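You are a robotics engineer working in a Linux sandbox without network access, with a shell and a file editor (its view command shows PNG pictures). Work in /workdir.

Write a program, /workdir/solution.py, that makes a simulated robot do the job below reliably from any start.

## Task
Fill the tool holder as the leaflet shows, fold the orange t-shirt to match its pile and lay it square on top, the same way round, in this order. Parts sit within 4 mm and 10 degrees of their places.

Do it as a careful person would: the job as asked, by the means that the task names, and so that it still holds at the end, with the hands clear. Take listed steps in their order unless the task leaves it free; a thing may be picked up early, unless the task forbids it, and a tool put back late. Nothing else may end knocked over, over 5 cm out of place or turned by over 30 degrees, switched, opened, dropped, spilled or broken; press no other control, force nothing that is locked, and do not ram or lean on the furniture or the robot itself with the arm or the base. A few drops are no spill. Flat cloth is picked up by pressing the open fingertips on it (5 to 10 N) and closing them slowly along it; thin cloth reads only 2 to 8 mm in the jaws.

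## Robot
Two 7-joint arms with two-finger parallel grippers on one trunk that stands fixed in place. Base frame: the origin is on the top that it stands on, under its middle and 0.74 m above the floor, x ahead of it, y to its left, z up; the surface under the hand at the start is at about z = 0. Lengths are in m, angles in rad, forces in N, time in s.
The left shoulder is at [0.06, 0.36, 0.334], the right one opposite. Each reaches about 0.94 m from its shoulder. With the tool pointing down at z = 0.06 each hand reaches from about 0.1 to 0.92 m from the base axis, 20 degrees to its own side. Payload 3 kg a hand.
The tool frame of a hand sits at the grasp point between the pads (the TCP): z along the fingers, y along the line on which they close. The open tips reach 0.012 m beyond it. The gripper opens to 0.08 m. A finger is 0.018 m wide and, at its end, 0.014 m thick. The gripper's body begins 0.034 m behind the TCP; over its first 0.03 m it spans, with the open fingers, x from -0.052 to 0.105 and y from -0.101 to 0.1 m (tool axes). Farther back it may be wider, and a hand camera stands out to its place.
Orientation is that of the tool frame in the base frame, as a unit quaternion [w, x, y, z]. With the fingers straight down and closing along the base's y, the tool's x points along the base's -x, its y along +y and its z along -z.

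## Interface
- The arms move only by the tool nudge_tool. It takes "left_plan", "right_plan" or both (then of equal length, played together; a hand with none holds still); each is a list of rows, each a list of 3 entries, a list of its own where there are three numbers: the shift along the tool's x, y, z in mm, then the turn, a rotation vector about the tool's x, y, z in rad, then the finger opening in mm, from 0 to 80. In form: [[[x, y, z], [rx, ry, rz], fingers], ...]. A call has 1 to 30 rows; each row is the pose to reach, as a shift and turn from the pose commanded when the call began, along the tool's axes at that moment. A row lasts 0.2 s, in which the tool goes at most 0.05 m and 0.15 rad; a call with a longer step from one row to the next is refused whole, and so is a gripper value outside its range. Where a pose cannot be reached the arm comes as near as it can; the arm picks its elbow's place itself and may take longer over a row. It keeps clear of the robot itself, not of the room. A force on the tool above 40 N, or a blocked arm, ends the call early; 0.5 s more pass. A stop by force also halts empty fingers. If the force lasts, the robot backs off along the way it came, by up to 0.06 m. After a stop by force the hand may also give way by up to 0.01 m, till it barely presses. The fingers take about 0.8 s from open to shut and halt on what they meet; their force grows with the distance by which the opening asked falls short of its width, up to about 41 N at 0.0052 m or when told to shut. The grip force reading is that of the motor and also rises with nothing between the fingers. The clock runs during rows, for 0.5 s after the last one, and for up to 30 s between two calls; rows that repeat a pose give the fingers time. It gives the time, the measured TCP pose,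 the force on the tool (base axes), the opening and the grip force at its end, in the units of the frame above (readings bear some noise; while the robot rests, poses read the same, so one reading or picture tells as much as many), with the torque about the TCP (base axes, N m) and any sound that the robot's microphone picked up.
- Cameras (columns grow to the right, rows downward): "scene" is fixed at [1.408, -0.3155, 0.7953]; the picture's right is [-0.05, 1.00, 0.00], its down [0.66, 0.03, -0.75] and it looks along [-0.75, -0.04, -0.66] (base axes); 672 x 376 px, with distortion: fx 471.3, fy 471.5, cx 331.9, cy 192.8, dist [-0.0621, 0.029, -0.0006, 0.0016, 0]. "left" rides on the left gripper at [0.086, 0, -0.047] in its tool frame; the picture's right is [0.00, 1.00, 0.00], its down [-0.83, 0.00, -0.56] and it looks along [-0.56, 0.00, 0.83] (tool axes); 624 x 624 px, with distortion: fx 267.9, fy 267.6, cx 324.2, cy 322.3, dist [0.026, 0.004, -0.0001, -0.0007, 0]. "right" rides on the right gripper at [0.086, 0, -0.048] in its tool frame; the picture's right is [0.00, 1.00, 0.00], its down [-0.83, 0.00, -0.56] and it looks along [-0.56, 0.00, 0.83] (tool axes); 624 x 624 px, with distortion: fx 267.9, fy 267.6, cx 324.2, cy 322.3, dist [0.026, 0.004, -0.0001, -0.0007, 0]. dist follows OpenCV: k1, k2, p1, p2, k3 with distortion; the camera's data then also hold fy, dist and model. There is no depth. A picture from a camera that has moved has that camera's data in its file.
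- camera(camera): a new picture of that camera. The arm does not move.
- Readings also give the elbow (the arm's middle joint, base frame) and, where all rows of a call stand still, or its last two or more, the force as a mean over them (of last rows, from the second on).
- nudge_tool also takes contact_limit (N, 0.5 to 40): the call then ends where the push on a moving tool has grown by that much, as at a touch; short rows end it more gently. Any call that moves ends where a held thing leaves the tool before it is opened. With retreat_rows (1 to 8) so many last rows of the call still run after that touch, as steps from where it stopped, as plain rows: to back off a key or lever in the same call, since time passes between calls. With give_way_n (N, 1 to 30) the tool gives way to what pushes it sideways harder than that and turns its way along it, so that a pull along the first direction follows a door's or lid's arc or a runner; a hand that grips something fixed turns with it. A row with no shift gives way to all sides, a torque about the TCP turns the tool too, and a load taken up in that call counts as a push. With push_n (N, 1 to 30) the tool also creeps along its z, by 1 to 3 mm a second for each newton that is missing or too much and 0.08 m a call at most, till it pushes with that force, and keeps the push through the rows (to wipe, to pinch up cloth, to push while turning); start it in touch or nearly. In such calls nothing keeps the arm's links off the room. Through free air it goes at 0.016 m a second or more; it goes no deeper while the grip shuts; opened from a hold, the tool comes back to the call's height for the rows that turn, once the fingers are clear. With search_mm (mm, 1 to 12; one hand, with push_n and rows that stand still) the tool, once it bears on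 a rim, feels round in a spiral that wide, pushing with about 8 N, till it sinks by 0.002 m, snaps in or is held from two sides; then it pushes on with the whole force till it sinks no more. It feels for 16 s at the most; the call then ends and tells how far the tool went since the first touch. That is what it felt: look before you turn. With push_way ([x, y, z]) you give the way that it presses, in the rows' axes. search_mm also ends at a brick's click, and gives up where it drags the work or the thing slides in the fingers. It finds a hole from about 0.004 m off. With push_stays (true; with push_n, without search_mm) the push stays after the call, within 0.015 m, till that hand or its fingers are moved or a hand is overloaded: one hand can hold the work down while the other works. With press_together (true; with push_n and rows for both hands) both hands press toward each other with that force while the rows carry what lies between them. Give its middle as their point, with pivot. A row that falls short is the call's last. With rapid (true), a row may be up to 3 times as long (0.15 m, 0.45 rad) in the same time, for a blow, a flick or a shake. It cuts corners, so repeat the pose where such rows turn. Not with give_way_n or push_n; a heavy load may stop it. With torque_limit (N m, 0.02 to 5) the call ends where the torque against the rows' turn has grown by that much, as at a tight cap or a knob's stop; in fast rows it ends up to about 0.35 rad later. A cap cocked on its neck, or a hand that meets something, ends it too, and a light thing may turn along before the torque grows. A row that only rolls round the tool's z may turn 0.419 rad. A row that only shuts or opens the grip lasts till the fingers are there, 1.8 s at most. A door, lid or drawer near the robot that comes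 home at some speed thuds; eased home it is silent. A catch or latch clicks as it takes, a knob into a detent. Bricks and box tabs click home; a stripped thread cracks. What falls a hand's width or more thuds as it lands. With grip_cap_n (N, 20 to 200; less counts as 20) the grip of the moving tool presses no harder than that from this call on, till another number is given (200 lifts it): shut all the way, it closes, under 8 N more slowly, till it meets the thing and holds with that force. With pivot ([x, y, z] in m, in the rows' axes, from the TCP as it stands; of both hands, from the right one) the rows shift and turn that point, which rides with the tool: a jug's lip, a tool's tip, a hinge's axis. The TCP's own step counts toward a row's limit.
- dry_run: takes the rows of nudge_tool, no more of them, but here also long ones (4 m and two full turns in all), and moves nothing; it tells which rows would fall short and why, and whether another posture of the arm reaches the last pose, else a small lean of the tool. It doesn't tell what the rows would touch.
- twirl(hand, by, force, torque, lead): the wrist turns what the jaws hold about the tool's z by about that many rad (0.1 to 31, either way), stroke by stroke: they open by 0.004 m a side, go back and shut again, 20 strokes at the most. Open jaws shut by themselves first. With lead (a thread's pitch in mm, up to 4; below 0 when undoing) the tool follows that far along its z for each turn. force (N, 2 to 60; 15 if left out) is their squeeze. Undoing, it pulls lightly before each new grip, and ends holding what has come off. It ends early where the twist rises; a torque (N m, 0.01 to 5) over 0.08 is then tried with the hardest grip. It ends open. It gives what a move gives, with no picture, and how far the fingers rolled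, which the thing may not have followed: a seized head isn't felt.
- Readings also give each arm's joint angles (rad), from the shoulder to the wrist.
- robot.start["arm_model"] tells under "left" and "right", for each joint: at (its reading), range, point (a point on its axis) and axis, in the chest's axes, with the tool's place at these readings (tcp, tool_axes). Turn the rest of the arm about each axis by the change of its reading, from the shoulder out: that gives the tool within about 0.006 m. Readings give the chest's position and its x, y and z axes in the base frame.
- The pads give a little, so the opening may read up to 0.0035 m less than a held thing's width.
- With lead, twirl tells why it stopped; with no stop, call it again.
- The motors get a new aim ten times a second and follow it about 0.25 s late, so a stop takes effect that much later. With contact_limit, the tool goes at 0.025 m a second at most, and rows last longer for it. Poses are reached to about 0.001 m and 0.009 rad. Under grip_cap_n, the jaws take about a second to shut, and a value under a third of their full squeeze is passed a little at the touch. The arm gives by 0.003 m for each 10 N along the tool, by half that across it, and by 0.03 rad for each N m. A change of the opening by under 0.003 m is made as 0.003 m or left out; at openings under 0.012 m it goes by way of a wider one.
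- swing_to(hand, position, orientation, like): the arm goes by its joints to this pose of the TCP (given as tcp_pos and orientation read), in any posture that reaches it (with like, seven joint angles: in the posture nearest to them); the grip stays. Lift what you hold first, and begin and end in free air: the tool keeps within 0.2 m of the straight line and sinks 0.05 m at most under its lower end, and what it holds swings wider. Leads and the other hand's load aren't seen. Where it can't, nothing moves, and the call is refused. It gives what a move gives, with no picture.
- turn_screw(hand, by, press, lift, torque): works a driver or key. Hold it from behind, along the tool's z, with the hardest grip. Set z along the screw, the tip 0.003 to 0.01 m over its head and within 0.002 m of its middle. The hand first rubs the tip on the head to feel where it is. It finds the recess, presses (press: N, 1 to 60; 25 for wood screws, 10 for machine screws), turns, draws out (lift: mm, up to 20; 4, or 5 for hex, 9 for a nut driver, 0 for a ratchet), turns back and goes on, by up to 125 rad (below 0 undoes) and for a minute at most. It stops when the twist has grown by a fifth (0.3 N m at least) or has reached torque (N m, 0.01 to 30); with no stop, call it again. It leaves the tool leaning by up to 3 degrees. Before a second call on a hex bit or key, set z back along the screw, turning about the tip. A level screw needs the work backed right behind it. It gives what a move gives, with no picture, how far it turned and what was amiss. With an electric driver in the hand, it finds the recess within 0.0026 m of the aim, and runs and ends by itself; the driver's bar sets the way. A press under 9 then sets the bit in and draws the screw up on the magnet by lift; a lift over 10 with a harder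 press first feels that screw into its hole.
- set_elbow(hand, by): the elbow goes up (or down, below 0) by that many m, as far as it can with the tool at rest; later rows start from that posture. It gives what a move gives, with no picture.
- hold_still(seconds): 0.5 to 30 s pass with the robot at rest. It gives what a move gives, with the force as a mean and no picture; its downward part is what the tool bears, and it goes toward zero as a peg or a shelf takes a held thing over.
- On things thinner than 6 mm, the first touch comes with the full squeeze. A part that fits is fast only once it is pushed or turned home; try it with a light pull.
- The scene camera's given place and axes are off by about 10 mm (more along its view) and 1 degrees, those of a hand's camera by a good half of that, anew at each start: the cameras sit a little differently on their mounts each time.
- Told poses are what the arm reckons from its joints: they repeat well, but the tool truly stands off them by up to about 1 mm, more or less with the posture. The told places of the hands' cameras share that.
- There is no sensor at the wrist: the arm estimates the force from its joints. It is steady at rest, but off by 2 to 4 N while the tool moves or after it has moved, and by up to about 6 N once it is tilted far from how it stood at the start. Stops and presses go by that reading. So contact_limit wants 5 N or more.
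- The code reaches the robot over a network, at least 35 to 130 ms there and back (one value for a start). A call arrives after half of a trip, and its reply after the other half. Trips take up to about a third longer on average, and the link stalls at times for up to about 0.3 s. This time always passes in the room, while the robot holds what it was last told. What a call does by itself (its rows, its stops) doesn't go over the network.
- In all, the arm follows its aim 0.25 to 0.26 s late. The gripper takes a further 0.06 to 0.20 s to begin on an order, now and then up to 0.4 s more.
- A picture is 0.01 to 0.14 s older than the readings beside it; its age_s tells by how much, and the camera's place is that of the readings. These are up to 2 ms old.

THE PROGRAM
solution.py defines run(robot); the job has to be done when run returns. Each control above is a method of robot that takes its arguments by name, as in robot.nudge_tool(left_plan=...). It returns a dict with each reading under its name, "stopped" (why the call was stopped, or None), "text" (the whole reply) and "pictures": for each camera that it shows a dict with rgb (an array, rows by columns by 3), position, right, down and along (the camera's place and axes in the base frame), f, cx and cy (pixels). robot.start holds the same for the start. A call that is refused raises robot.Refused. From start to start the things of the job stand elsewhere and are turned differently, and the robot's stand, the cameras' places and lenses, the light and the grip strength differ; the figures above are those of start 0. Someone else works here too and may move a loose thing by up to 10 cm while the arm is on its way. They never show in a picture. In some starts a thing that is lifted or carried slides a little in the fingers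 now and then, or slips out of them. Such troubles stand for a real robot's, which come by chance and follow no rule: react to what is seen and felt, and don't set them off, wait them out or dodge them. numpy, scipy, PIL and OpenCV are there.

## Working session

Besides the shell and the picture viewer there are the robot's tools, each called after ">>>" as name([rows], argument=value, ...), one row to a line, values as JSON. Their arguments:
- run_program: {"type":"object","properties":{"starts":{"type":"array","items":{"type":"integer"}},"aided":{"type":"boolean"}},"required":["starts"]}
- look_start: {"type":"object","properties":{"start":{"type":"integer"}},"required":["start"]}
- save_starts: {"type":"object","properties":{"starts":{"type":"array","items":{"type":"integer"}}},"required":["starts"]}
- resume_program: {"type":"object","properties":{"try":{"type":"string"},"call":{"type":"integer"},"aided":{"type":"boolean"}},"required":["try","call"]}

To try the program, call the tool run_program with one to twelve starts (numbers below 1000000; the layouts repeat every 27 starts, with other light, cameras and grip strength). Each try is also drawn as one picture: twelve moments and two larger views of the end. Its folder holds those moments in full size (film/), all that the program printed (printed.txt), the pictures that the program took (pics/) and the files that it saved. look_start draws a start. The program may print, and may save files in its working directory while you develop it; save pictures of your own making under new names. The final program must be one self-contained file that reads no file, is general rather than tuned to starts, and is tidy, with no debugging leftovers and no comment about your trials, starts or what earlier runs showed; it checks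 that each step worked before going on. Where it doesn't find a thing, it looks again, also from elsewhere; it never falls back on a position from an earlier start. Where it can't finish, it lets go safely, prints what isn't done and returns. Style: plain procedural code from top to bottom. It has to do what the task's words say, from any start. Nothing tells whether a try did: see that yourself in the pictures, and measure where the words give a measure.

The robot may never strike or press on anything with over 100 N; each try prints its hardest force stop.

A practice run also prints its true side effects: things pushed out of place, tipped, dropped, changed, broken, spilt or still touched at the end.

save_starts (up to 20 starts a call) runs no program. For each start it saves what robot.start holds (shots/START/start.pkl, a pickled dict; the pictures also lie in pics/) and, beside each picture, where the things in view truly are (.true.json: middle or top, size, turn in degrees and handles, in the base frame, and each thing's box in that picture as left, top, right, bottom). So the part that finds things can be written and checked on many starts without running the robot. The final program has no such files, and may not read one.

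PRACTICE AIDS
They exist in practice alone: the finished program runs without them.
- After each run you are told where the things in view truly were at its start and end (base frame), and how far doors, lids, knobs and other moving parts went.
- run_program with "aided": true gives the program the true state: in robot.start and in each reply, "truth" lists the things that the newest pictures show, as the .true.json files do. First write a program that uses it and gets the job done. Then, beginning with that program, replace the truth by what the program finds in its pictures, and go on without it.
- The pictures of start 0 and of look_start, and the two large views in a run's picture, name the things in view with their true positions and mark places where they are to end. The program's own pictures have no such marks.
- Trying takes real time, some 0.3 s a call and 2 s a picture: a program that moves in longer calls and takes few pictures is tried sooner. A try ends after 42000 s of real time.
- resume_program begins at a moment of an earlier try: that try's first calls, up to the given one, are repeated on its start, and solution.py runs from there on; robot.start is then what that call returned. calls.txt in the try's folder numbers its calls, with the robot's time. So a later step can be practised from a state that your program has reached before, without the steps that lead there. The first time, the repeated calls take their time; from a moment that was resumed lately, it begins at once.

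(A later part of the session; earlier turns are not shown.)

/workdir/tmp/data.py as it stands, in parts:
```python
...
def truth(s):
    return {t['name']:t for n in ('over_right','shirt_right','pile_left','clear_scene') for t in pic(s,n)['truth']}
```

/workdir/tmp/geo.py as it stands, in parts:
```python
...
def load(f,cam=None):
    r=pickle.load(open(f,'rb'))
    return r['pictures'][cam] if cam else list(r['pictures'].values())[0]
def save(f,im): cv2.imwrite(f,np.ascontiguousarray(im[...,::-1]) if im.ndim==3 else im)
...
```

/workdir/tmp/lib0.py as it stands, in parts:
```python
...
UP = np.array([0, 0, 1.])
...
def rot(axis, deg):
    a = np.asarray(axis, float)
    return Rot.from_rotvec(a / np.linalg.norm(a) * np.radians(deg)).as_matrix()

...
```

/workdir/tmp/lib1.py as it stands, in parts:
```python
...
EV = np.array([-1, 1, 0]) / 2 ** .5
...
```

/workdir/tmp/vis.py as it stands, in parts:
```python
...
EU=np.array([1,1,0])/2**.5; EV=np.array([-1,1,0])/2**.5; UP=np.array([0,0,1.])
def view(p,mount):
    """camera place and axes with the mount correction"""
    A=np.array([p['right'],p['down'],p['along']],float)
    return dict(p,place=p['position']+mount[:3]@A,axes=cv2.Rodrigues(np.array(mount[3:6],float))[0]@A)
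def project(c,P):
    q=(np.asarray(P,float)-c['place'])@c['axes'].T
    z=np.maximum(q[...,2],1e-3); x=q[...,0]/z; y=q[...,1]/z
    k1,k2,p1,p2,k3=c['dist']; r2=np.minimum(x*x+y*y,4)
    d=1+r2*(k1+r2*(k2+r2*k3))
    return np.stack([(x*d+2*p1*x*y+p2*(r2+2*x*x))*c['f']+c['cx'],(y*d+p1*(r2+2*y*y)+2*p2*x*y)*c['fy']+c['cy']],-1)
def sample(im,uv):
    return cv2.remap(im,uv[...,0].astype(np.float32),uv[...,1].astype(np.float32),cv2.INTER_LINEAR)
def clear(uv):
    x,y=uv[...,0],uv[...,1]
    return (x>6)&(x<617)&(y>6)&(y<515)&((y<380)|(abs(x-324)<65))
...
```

View /workdir/tmp/o.png

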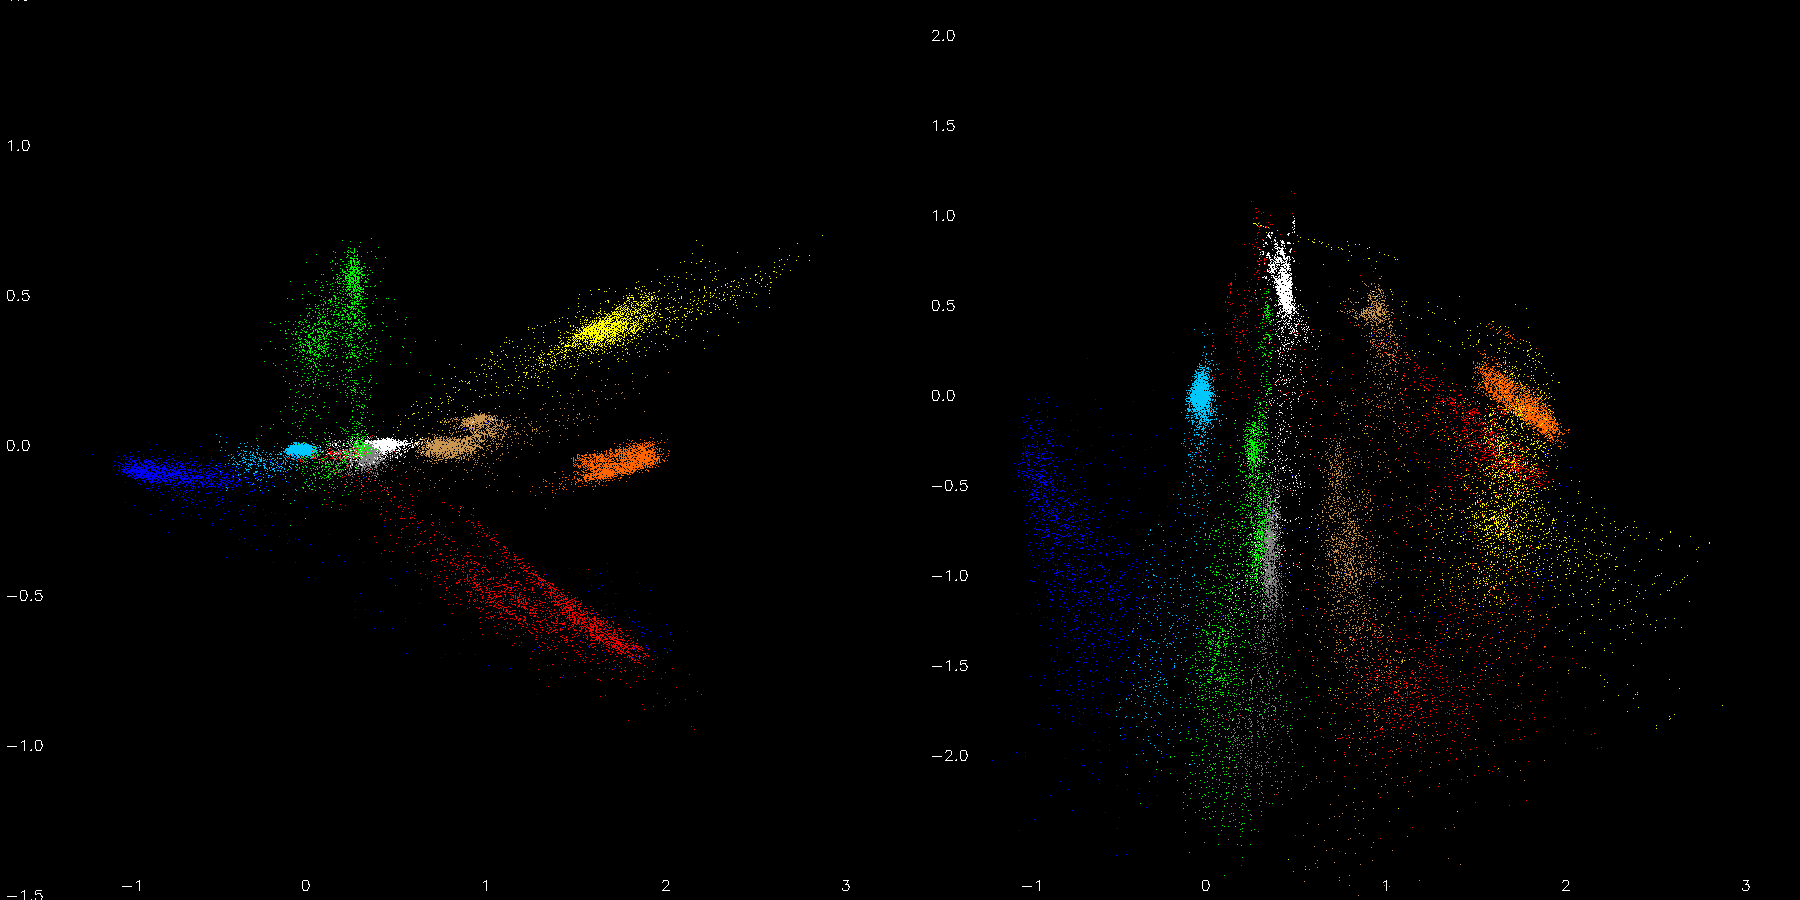

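```bash
cd /workdir; cat > tmp/see.py <<'E'
import sys; sys.path.insert(0,'/workdir/tmp')
from vis import *; from shapes import *
from lib0 import rot
from scipy.optimize import minimize
SH={'white crayon':CRAYON,'black crayon':CRAYON,'plumb bob':BOB,'chalk flask':FLASK,'chalk reel':REEL,'pocket tape':TAPE}
PIX=np.dstack(np.meshgrid(np.arange(624),np.arange(624)))
def ramp(x,a,b): return np.clip((x-a)/(b-a),0,1)
def tones(rgb):
    im=np.log(cv2.GaussianBlur(rgb.astype(np.float32),(0,0),0.7)+4)
    return np.dstack([im[...,0]-im[...,2],im[...,1]-(im[...,0]+im[...,2])/2,im.mean(2)])
def bench_tone(rgb):
    F=tones(rgb)[:380].reshape(-1,3); F=F[(F[:,0]<-0.1)&(abs(F[:,1])<0.12)]
    return np.median(F[F[:,2]>np.percentile(F[:,2],97)-0.35],0)
def paint(name,F):
    warm,green,light=F.transpose(2,0,1)
    grey=ramp(warm-0.12*np.minimum(light,0),0.14,0.3)*ramp(warm,0.75,0.58)*ramp(abs(green),0.14,0.08)
    red=ramp(-green-0.1*warm,0.04,0.14)*ramp(warm,0.1,0.4)
    if name=='white crayon': return grey*ramp(light,-1.3,-0.7)
    if name=='black crayon': return grey*ramp(light,-0.1,-0.5)
    if name=='plumb bob': return ramp(green-0.06*warm,0.04,0.12)*ramp(warm,0.5,0.9)
    if name=='chalk flask': return ramp(warm-0.1*np.minimum(light,0),-0.28,-0.52)
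    if name=='chalk reel': return red
    return ramp(green,0.06,0.18)*ramp(warm,0.8,0.55)
def resting(name,x,lying):
    R=rot(UP,np.degrees(x[2])); V=SH[name]
    if lying: R=R@np.array([[0,0,1],[0,-1,0],[1,0,0.]])
    W=V@R.T; mid=(V[:,2].max()/2)*R[:,2] if lying else np.zeros(3)
    return np.array([x[0],x[1],-W[:,2].min()])-mid,R
def cover(C,uv):
    """sum of a map (given by its row sums) over the convex hull of uv, and the hull's area"""
    h=cv2.convexHull(uv.astype(np.float32))[:,0]; h=np.roll(h,-h[:,1].argmin(),0); k=h[:,1].argmax()
    y=h[0,1]+(h[k,1]-h[0,1])*(np.arange(60)+0.5)/60
    back=np.vstack([h[k:],h[:1]])[::-1]
    x=np.array([np.interp(y,h[:k+1,1],h[:k+1,0]),np.interp(y,back[:,1],back[:,0])])
    s=map_coordinates(C,[np.array([y,y]),np.clip(x-0.5,0,623)],order=1)
    return (s[0]-s[1]).sum()*(h[k,1]-h[0,1])/60, (x[0]-x[1]).sum()*(h[k,1]-h[0,1])/60
def outline(c,name,P,R): return project(c,SH[name]@R.T+P)
def filled(name,m):
    if name in('pocket tape','chalk reel'):
        k=np.zeros(m.shape,np.uint8)
        cv2.drawContours(k,cv2.findContours((m>0.5).astype(np.uint8),cv2.RETR_EXTERNAL,cv2.CHAIN_APPROX_SIMPLE)[0],-1,1,-1)
        m=np.maximum(m,cv2.erode(k,np.ones((5,5))))
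    return m
def find(c,name,F,centre,span,lying):
    m=filled(name,paint(name,F)); ok=clear(PIX)
    C=np.cumsum((2*m-1)*ok,1)
    def gain(x):
        s,a=cover(C,outline(c,name,*resting(name,x,lying))); return s,a
    res=0.003; n=int(span/res); g=np.dstack(np.meshgrid(np.arange(-n,n+1),np.arange(-n,n+1)))*res+centre[:2]
    V=SH[name]; z=V[:,0].max() if lying else V[:,2].max()/2
    top=sample((m*ok).astype(np.float32),project(c,np.dstack([g,np.full(g.shape[:2],z)])))
    top=top*(g@EU[:2]<0.45+(0.05 if c['shift'] else 0))*(g@EU[:2]>0.05)
    blob=cv2.GaussianBlur(top,(0,0),5)-cv2.GaussianBlur(top,(0,0),15)
    peaks=np.argwhere((blob==cv2.dilate(blob,np.ones((9,9))))&(blob>0.04)); peaks=sorted(peaks,key=lambda k:-blob[tuple(k)])[:6]
    round_=not lying and name!='chalk reel'
    out=[]
    for k in peaks:
        for half in ((0,) if round_ else (0,np.pi)):
            x=max((np.r_[g[tuple(k)],half+a] for a in ([0] if round_ else np.linspace(0,np.pi,13)[:-1])),key=lambda x:gain(x)[0])
            r=minimize(lambda x:-gain(x)[0],x,method='Nelder-Mead',options=dict(initial_simplex=x+np.vstack([np.zeros(3),np.diag([.008,.008,.15])]),xatol=2e-4,fatol=0.5,maxfev=200))
            s,a=gain(r.x); P,R=resting(name,r.x,lying)
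            uv=outline(c,name,P,R); big=uv.mean(0)+(uv-uv.mean(0)); 
            w=np.linspace(0,2*np.pi,9)[:-1]; rad=0.006*c['f']/np.linalg.norm(P-c['place'])
            s2,a2=cover(C,(uv[:,None]+rad*np.c_[np.cos(w),np.sin(w)]).reshape(-1,2))
            out.append(((s/a-(s2-s)/(a2-a))/2,r.x,s/a))
    return sorted(out,key=lambda o:-o[0])
if __name__=='__main__':
    from data import *; import pickle,time
    M=pickle.load(open('tmp/mounts.pkl','rb')); E={}
    for s in range(26):
        T=truth(s); ref=bench_tone(pic(s,'over')['rgb'])
        for pn in sys.argv[1:]:
            p=pic(s,pn); c=view(p,M[s]); c['shift']=s in(6,22); F=tones(p['rgb'])-ref
            line='%2d %s'%(s,np.round(bench_tone(p['rgb'])-ref,2))
            for n in SH:
                t=T[n]; lying='crayon' in n or 'bob' in n
                o=find(c,n,F,np.array([0.76,-0.35]),0.3,lying)
                if not o: line+=' | none'; continue
                q,x,ins=o[0]; yaw=np.radians(t['yaw']-90*lying); d=np.array([np.cos(yaw),np.sin(yaw)])
                e=x[:2]-t['centre'][:2]-(d*0.023 if 'reel' in n else 0)+(d*0.005 if 'bob' in n else 0)
                ey=(np.degrees(x[2]-yaw)+180)%360-180 if lying or 'reel' in n else 0
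                line+=' | %.2f/%.2f %4.1f %4.1f %4.0f'%(q,o[1][0] if len(o)>1 else 0,e@d*1000,e@[-d[1],d[0]]*1000,ey)
            print(line)
E
time python3 tmp/see.py over
```

```text
 0 [0. 0. 0.] | 0.91/0.91  0.9  0.5    0 | 0.71/0.62 -0.5 -0.0    2 | 0.49/0.46  5.2 -4.1  173 | 0.79/0.00  1.0 -1.5    0 | 0.66/0.66  2.0 -1.0   -1 | 0.76/0.00 -0.1 -1.8    0
 1 [0. 0. 0.] | 0.91/0.86  1.2  0.3    0 | 0.92/0.92 -1.4  0.4    1 | 0.86/0.75 -1.5 -0.2   -1 | 0.70/0.00 -1.5 -0.1    0 | 0.80/0.62 -0.3  2.0    1 | 0.82/0.00 -1.6  0.4    0
 2 [0. 0. 0.] | 0.89/0.85  2.9 -0.0    0 | 0.92/0.88  0.6  0.3   -0 | 0.88/0.75  0.7 -0.6   -1 | 0.70/0.00 -1.6 -0.9    0 | 0.86/0.41 -0.8 -1.7   -1 | 0.80/0.00 -1.0 -2.5    0
 3 [0. 0. 0.] | 0.90/0.88  3.0  0.3   -0 | 0.61/0.61 -3.9 -3.1    3 | 0.89/0.78  0.4 -1.1   -0 | 0.47/0.00 -2.7 -3.7    0 | 0.70/0.54 -1.0 -0.6   -1 | 0.78/0.00 -2.1 -1.1    0
 4 [0. 0. 0.] | 0.85/0.85  2.8  0.1    0 | 0.74/0.66  0.6  0.4    1 | 0.84/0.77 -0.1  0.4    1 | 0.63/0.00 -1.8 -1.6    0 | 0.79/0.57  0.2 -3.0   -2 | 0.77/0.00  0.2 -3.1    0
 5 [0. 0. 0.] | 0.85/0.82  2.9 -2.6   -1 | 0.73/0.73  1.7 -2.4    0 | 0.87/0.79  1.8 -2.9    1 | 0.69/0.00 -3.2 -4.4    0 | 0.71/0.44 -2.6 -2.3   -2 | 0.73/0.00 -4.1 -3.5    0
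 6 [0. 0. 0.] | 0.90/0.87  1.7  0.6    1 | 0.92/0.88 -0.9  0.3    1 | 0.87/0.75  0.2  0.1   -0 | 0.54/0.00 -3.4 -4.6    0 | 0.57/0.57 -45.4 -3.0 -167 | 0.83/0.00 -1.0 -5.0    0
 7 [0. 0. 0.] | 0.85/0.85  2.2  0.8   -1 | 0.81/0.75  2.2  0.6    0 | 0.65/0.53  2.0 -0.5   -2 | 0.76/0.00 -3.5 -2.8    0 | 0.65/0.65  1.4 -2.8    1 | 0.77/0.00 -0.1 -3.3    0
 8 [0. 0. 0.] | 0.86/0.86  0.5 -0.6   -0 | 0.77/0.70  0.1 -0.7    1 | 0.88/0.76  1.4 -1.4   -1 | 0.69/0.00 -1.7 -1.6    0 | 0.65/0.49 -0.4 -1.0   -0 | 0.76/0.00 -2.8 -0.7    0
 9 [0. 0. 0.] | 0.93/0.91  1.2  1.1   -0 | 0.91/0.86  0.1  0.1    0 | 0.89/0.77  0.8  0.4   -1 | 0.67/0.00 -1.1 -1.2    0 | 0.80/0.80  0.7 -0.7   -1 | 0.80/0.00 -1.0 -2.3    0
10 [0. 0. 0.] | 0.87/0.84  3.7 -0.4    0 | 0.89/0.85  1.6 -0.2    0 | 0.87/0.76  0.8 -1.8   -0 | 0.16/0.00 -35.3 -9.2    0 | 0.78/0.78 -1.1 -2.0   -1 | 0.79/0.00 -1.4 -2.9    0
11 [0. 0. 0.] | 0.91/0.87  3.2  0.4   -1 | 0.64/0.58  0.6  0.4   -0 | 0.82/0.74  1.4 -0.8   -0 | 0.57/0.00 -2.7 -3.1    0 | 0.76/0.60 -1.6 -2.2   -1 | 0.80/0.00 -2.0 -3.0    0
12 [0. 0. 0.] | 0.89/0.87  1.6  0.7    0 | 0.90/0.86  2.1 -0.6    1 | 0.88/0.76 -0.2 -1.1   -1 | 0.77/0.00 -2.3 -2.6    0 | 0.70/0.70  0.4 -1.7   -2 | 0.79/0.00 -1.3 -3.0    0
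13 [0. 0. 0.] | 0.89/0.85  2.7  0.9    0 | 0.78/0.73  0.3 -0.3    0 | 0.88/0.77  0.2 -0.6   -1 | 0.44/0.00  1.5 -10.2    0 | 0.76/0.36  0.4 -2.2   -0 | 0.81/0.00 -0.2 -3.6    0
14 [0. 0. 0.] | 0.83/0.83  2.9 -0.9   -0 | 0.90/0.87  0.9 -0.9   -0 | 0.90/0.77  0.3 -1.5   -1 | 0.47/0.00 -3.9 -4.8    0 | 0.83/0.60 -1.2 -1.4   -2 | 0.78/0.00 -2.2 -1.5    0
15 [0. 0. 0.] | 0.92/0.88  3.2  0.5   -0 | 0.81/0.81  0.9  0.7   -0 | 0.88/0.77  0.2 -1.0   -2 | 0.76/0.00 -0.2 -1.0    0 | 0.65/0.65 -46.0 -0.3 -170 | 0.81/0.00 -1.2 -1.5    0
16 [0. 0. 0.] | 0.91/0.91  3.3  2.1   -0 | 0.86/0.86  0.4  2.0    1 | 0.86/0.76  2.0  1.0   -0 | 0.57/0.00  1.2 -5.8    0 | 0.64/0.63 -42.4 -2.2 -172 | 0.73/0.00  1.7 -4.0    0
17 [0. 0. 0.] | 0.80/0.74  4.2  2.4    1 | 0.72/0.66 -0.0 -0.1    1 | 0.90/0.79 -0.8  1.0   -0 | 0.54/0.00 -1.6 -5.5    0 | 0.74/0.62  1.8 -1.2   -1 | 0.77/0.00  0.3 -0.9    0
18 [0. 0. 0.] | 0.85/0.78  4.5 -1.2    1 | 0.63/0.58  1.8  0.1   -1 | 0.83/0.74 -0.7 -1.0    0 | 0.70/0.00 -0.9 -2.5    0 | 0.63/0.56 -0.9 -1.5   -0 | 0.80/0.00 -2.5 -1.6    0
19 [0. 0. 0.] | 0.88/0.83  4.7 -1.5    0 | 0.77/0.77  0.0 -0.2   -0 | 0.85/0.74  0.3 -1.3   -1 | 0.53/0.00 -5.0 -1.9    0 | 0.72/0.72  0.5 -0.4   -2 | 0.81/0.00 -3.0 -1.9    0
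20 [0. 0. 0.] | 0.85/0.80  2.3 -0.9    0 | 0.82/0.82 -0.5 -1.0    1 | 0.89/0.78 -0.6 -0.6   -1 | 0.53/0.00 -1.2 -9.2    0 | 0.62/0.62 -45.9 -0.2 -176 | 0.74/0.00 -1.9 -1.6    0
21 [0. 0. 0.] | 0.91/0.88  1.5  1.1    1 | 0.90/0.90  1.8  0.9    0 | 0.86/0.77  0.4  1.7   -1 | 0.80/0.00  0.4 -2.8    0 | 0.63/0.63 -44.1 -2.0 -171 | 0.79/0.00  0.1 -3.2    0
22 [0. 0. 0.] | 0.89/0.89  1.9  0.1    0 | 0.86/0.85 -0.7  0.9    0 | 0.86/0.75 -0.5 -0.1   -1 | 0.51/0.00 -2.7 -3.6    0 | 0.53/0.53 -1.0  1.4    2 | 0.85/0.00 -2.0 -3.1    0
23 [0. 0. 0.] | 0.89/0.83  2.2  0.4    0 | 0.90/0.84 -0.1  0.9    0 | 0.86/0.74  0.3  0.8   -1 | 0.52/0.00 -1.7 -5.5    0 | 0.81/0.30  0.8 -0.1    1 | 0.85/0.00  0.6 -1.1    0
24 [0. 0. 0.] | 0.85/0.85  4.2 -0.2   -0 | 0.91/0.91  3.1  0.8    0 | 0.88/0.77  1.6  0.1   -0 | 0.70/0.00 -1.6 -3.9    0 | 0.78/0.59  1.2 -3.3   -0 | 0.81/0.00 -2.4 -3.8    0
25 [0. 0. 0.] | 0.92/0.88  1.7 -0.4   -0 | 0.84/0.78  1.9 -0.6    0 | 0.88/0.76  0.7 -1.1   -1 | 0.65/0.00 -3.6 -1.4    0 | 0.68/0.68 -1.2 -1.4   -0 | 0.79/0.00 -3.2 -2.1    0
real	0m16.563s
user	0m15.903s
sys	0m0.467s
```

```bash
cd /workdir; cat > tmp/show_paint.py <<'E'
import sys; sys.path.insert(0,'tmp')
from see import *; from data import *; from geo import save
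import pickle
M=pickle.load(open('tmp/mounts.pkl','rb'))
def tpose(t):
    n=t['name']; c=np.array(t['centre']); lying='crayon' in n or 'bob' in n
    yaw=np.radians(t['yaw']-90*lying); d=np.array([np.cos(yaw),np.sin(yaw)])
    return resting(n,np.r_[c[:2]+d*(0.023 if 'reel' in n else -0.005 if 'bob' in n else 0),yaw],lying)
rows=[]
for s in map(int,sys.argv[2:]):
    T=truth(s); ref=bench_tone(pic(s,'over')['rgb']); p=pic(s,sys.argv[1]); c=view(p,M[s]); F=tones(p['rgb'])-ref; row=[]
    for n in SH:
        uv=outline(c,n,*tpose(T[n])); mid=(uv.max(0)+uv.min(0))/2; sc=140/(np.ptp(uv,axis=0).max()*1.3)*2
        A=np.array([[sc,0,140-sc*mid[0]],[0,sc,140-sc*mid[1]]])
        im=cv2.warpAffine((255*(p['rgb']/255.)**0.6).astype(np.uint8),A,(280,280),flags=cv2.INTER_CUBIC)
        m=cv2.warpAffine(paint(n,F).astype(np.float32),A,(280,280))
        cv2.drawContours(im,cv2.findContours((m>.5).astype(np.uint8),cv2.RETR_LIST,cv2.CHAIN_APPROX_NONE)[0],-1,(255,0,255),1)
        for q in cv2.convexHull((uv@A[:,:2].T+A[:,2]).astype(np.float32))[:,0]: cv2.circle(im,(int(round(q[0])),int(round(q[1]))),1,(0,255,255),-1)
        row.append(im)
    rows.append(np.hstack(row))
save('tmp/o.png',np.vstack(rows))
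E
python3 tmp/show_paint.py tools45 0 3 5 16 20
```

```text
(no output)
```

View /workdir/tmp/o.png

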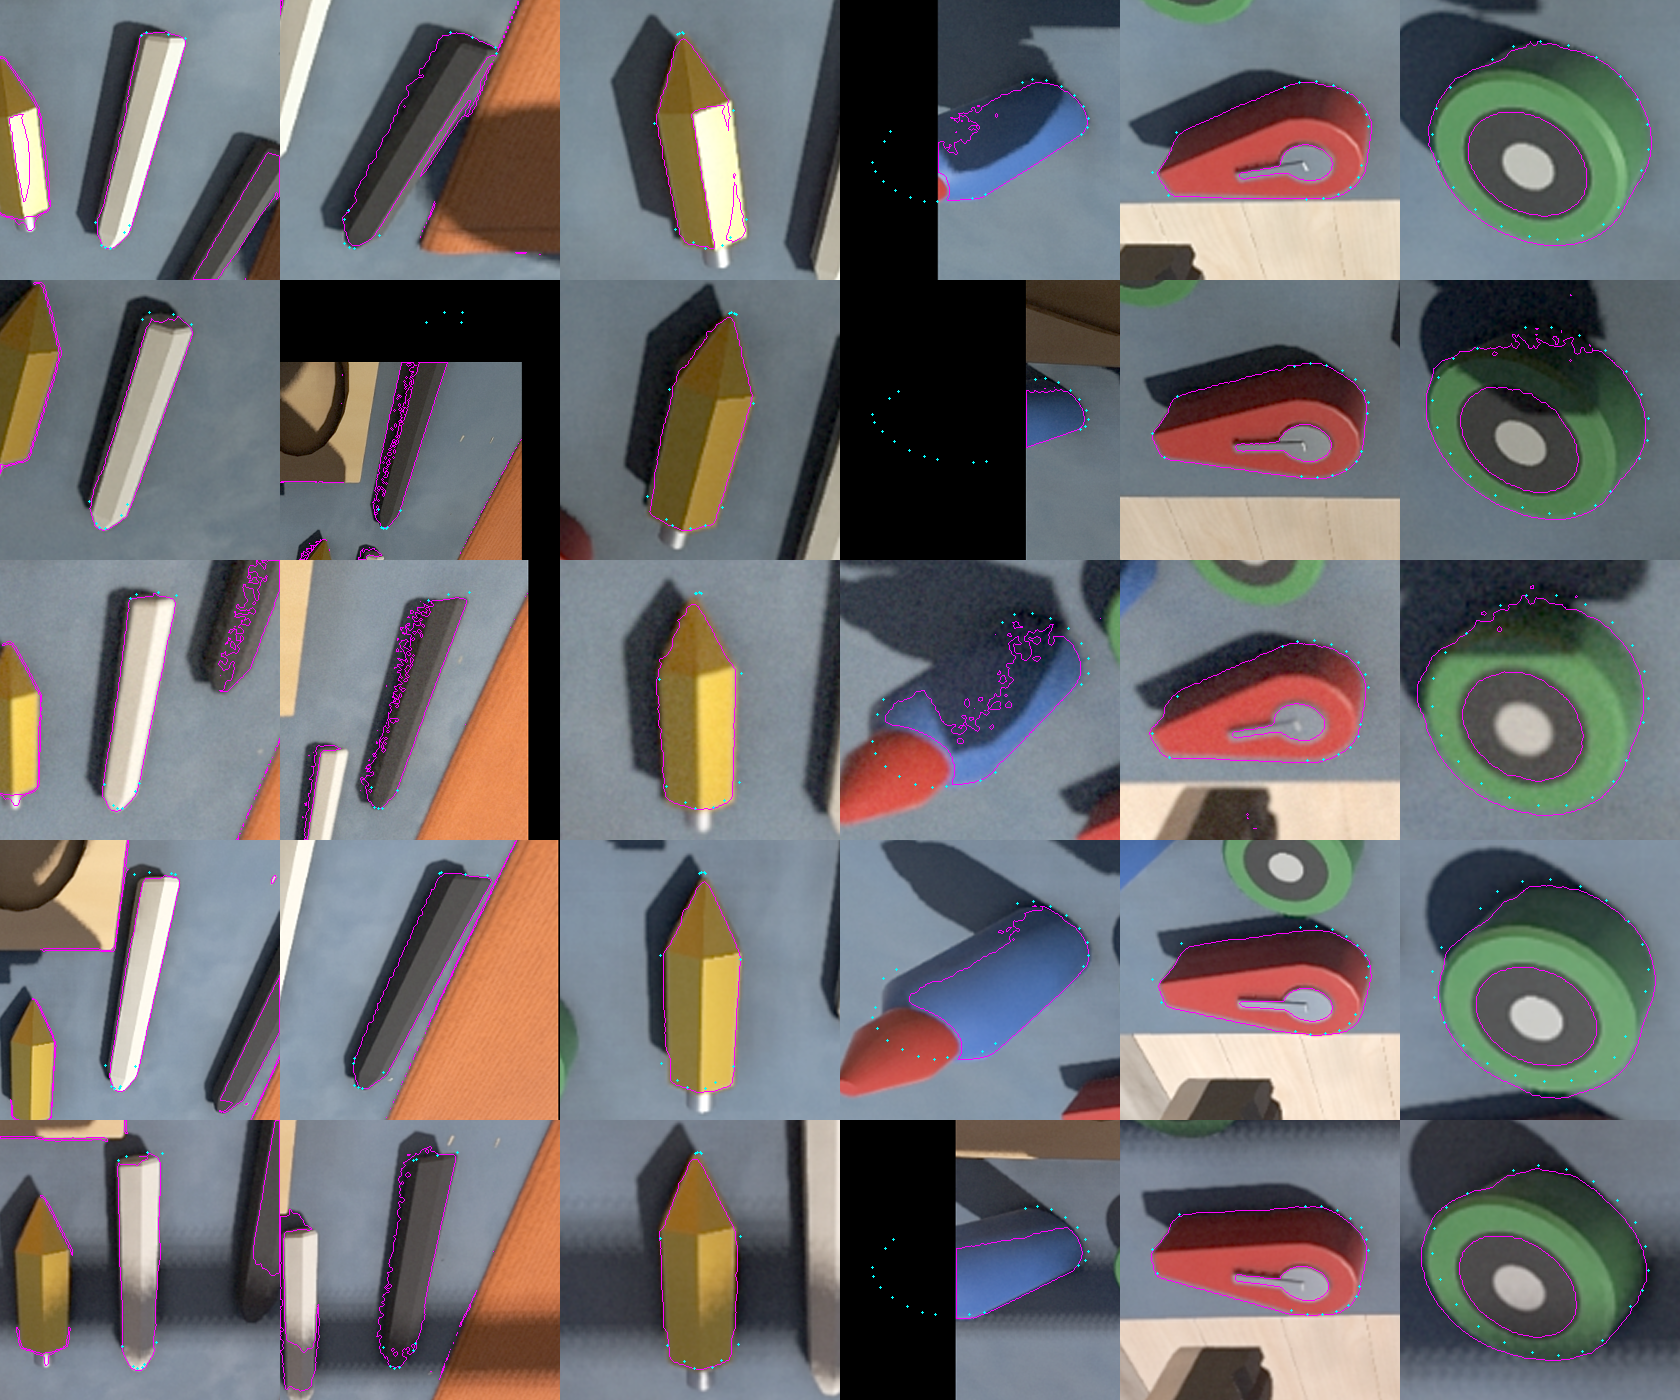

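```bash
cd /workdir; python3 - <<'E'
import pickle,numpy as np,json,sys
sys.path.insert(0,'tmp')
from geo import EU,EV
for s in range(0,30):
    r=pickle.load(open('shots/%d/start.pkl'%s,'rb'))
    f=lambda p:np.round([np.dot(p,EU),np.dot(p,EV),p[2]],3).tolist()
    T=[t for c in('scene','left','right') for t in json.load(open('shots/%d/pics/000_%s.true.json'%(s,c)))['things']]
    sh=[t for t in T if t['name']=='orange t-shirt'][0]; pl=[t for t in T if t['name'].startswith('folded')]
    print(s,f(r['left_tcp_pos']),f(r['right_tcp_pos']),r['chest position'],'neck',f(sh['neck'])[:2],[ (f(t['centre']),t['yaw']-135) for t in pl][:2])
print([k for k in r])
E
```

```text
0 [0.462, -0.397, 0.268] [0.237, -0.746, 0.267] [-0.0, 0.0, 0.334] neck [-0.063, -0.431] []
1 [0.433, -0.389, 0.364] [-0.061, -0.692, 0.303] [0.0001, 0.0002, 0.3339] neck [-0.064, -0.43] []
2 [0.477, -0.428, 0.27] [-0.004, -0.672, 0.303] [-0.0001, -0.0001, 0.3341] neck [-0.064, -0.43] []
3 [0.373, -0.46, 0.289] [-0.053, -0.631, 0.366] [0.0001, 0.0002, 0.334] neck [-0.063, -0.431] []
4 [0.386, -0.382, 0.317] [-0.062, -0.669, 0.272] [-0.0001, -0.0001, 0.334] neck [-0.064, -0.43] []
5 [0.359, -0.43, 0.359] [-0.007, -0.691, 0.292] [0.0, -0.0, 0.3339] neck [-0.063, -0.431] []
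6 [0.454, -0.381, 0.332] [0.236, -0.746, 0.242] [0.0001, -0.0, 0.334] neck [-0.013, -0.43] []
7 [0.423, -0.478, 0.323] [-0.021, -0.658, 0.365] [-0.0001, -0.0, 0.3339] neck [-0.063, -0.431] []
8 [0.447, -0.416, 0.319] [0.045, -0.67, 0.258] [0.0, -0.0, 0.3338] neck [-0.064, -0.43] []
9 [0.357, -0.396, 0.285] [-0.041, -0.525, 0.318] [0.0, -0.0001, 0.3339] neck [-0.063, -0.431] []
10 [0.506, -0.453, 0.257] [-0.026, -0.605, 0.358] [-0.0, 0.0001, 0.334] neck [-0.064, -0.43] []
11 [0.403, -0.389, 0.287] [0.236, -0.746, 0.287] [-0.0, 0.0001, 0.334] neck [-0.063, -0.431] []
12 [0.389, -0.485, 0.291] [0.236, -0.746, 0.29] [-0.0, -0.0, 0.334] neck [-0.063, -0.431] []
13 [0.347, -0.338, 0.307] [-0.083, -0.559, 0.326] [-0.0001, 0.0, 0.3339] neck [-0.063, -0.431] [([0.267, -0.053, 0.031], -1.0), ([0.27, -0.055, 0.01], -3.0)]
14 [0.39, -0.352, 0.335] [-0.001, -0.579, 0.31] [-0.0, -0.0, 0.334] neck [-0.064, -0.43] []
15 [0.437, -0.439, 0.343] [0.02, -0.522, 0.31] [0.0, 0.0, 0.3341] neck [-0.063, -0.431] []
16 [0.328, -0.357, 0.275] [-0.074, -0.54, 0.348] [-0.0001, 0.0002, 0.334] neck [-0.063, -0.431] [([0.235, -0.029, 0.031], 19.0), ([0.238, -0.038, 0.01], 16.0)]
17 [0.384, -0.473, 0.328] [-0.033, -0.64, 0.302] [-0.0001, 0.0001, 0.3339] neck [-0.064, -0.43] []
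18 [0.474, -0.423, 0.338] [-0.024, -0.543, 0.352] [-0.0, 0.0, 0.3341] neck [-0.064, -0.43] []
19 [0.367, -0.392, 0.26] [-0.08, -0.544, 0.343] [-0.0, 0.0, 0.3341] neck [-0.063, -0.431] [([0.264, -0.031, 0.031], 6.0), ([0.264, -0.037, 0.01], 3.0)]
20 [0.389, -0.365, 0.303] [-0.018, -0.672, 0.306] [0.0001, -0.0001, 0.3338] neck [-0.064, -0.43] [([0.237, -0.049, 0.031], -8.0), ([0.237, -0.049, 0.031], -8.0)]
21 [0.348, -0.438, 0.333] [0.04, -0.655, 0.326] [0.0, 0.0001, 0.3341] neck [-0.064, -0.43] []
22 [0.441, -0.345, 0.283] [0.236, -0.746, 0.284] [0.0001, -0.0, 0.334] neck [-0.013, -0.43] []
23 [0.361, -0.427, 0.332] [-0.02, -0.593, 0.346] [-0.0001, 0.0001, 0.3341] neck [-0.064, -0.43] []
24 [0.335, -0.417, 0.331] [0.035, -0.665, 0.294] [-0.0001, -0.0001, 0.3341] neck [-0.064, -0.43] []
25 [0.391, -0.348, 0.311] [0.032, -0.672, 0.324] [-0.0002, -0.0002, 0.334] neck [-0.064, -0.43] [([0.293, -0.085, 0.031], 2.0), ([0.295, -0.09, 0.01], 0.0)]
26 [0.372, -0.395, 0.302] [-0.069, -0.618, 0.303] [0.0001, 0.0001, 0.3338] neck [-0.064, -0.43] []
27 [0.368, -0.393, 0.328] [0.236, -0.746, 0.241] [0.0002, -0.0, 0.3339] neck [-0.063, -0.431] []
28 [0.433, -0.469, 0.32] [-0.052, -0.67, 0.331] [-0.0001, -0.0002, 0.3341] neck [-0.064, -0.43] []
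29 [0.352, -0.386, 0.345] [-0.023, -0.61, 0.286] [-0.0001, 0.0001, 0.334] neck [-0.064, -0.43] []
['stopped', 'text', 'clock', 'left_tcp_pos', 'left_orientation', 'left_contact_force', 'left_torque', 'left_width', 'left_gripper_force', 'left_joint angles', 'left_elbow', 'right_tcp_pos', 'right_orientation', 'right_contact_force', 'right_torque', 'right_width', 'right_gripper_force', 'right_joint angles', 'right_elbow', 'chest position', 'chest axes', 'pictures', 'arm_model']
```

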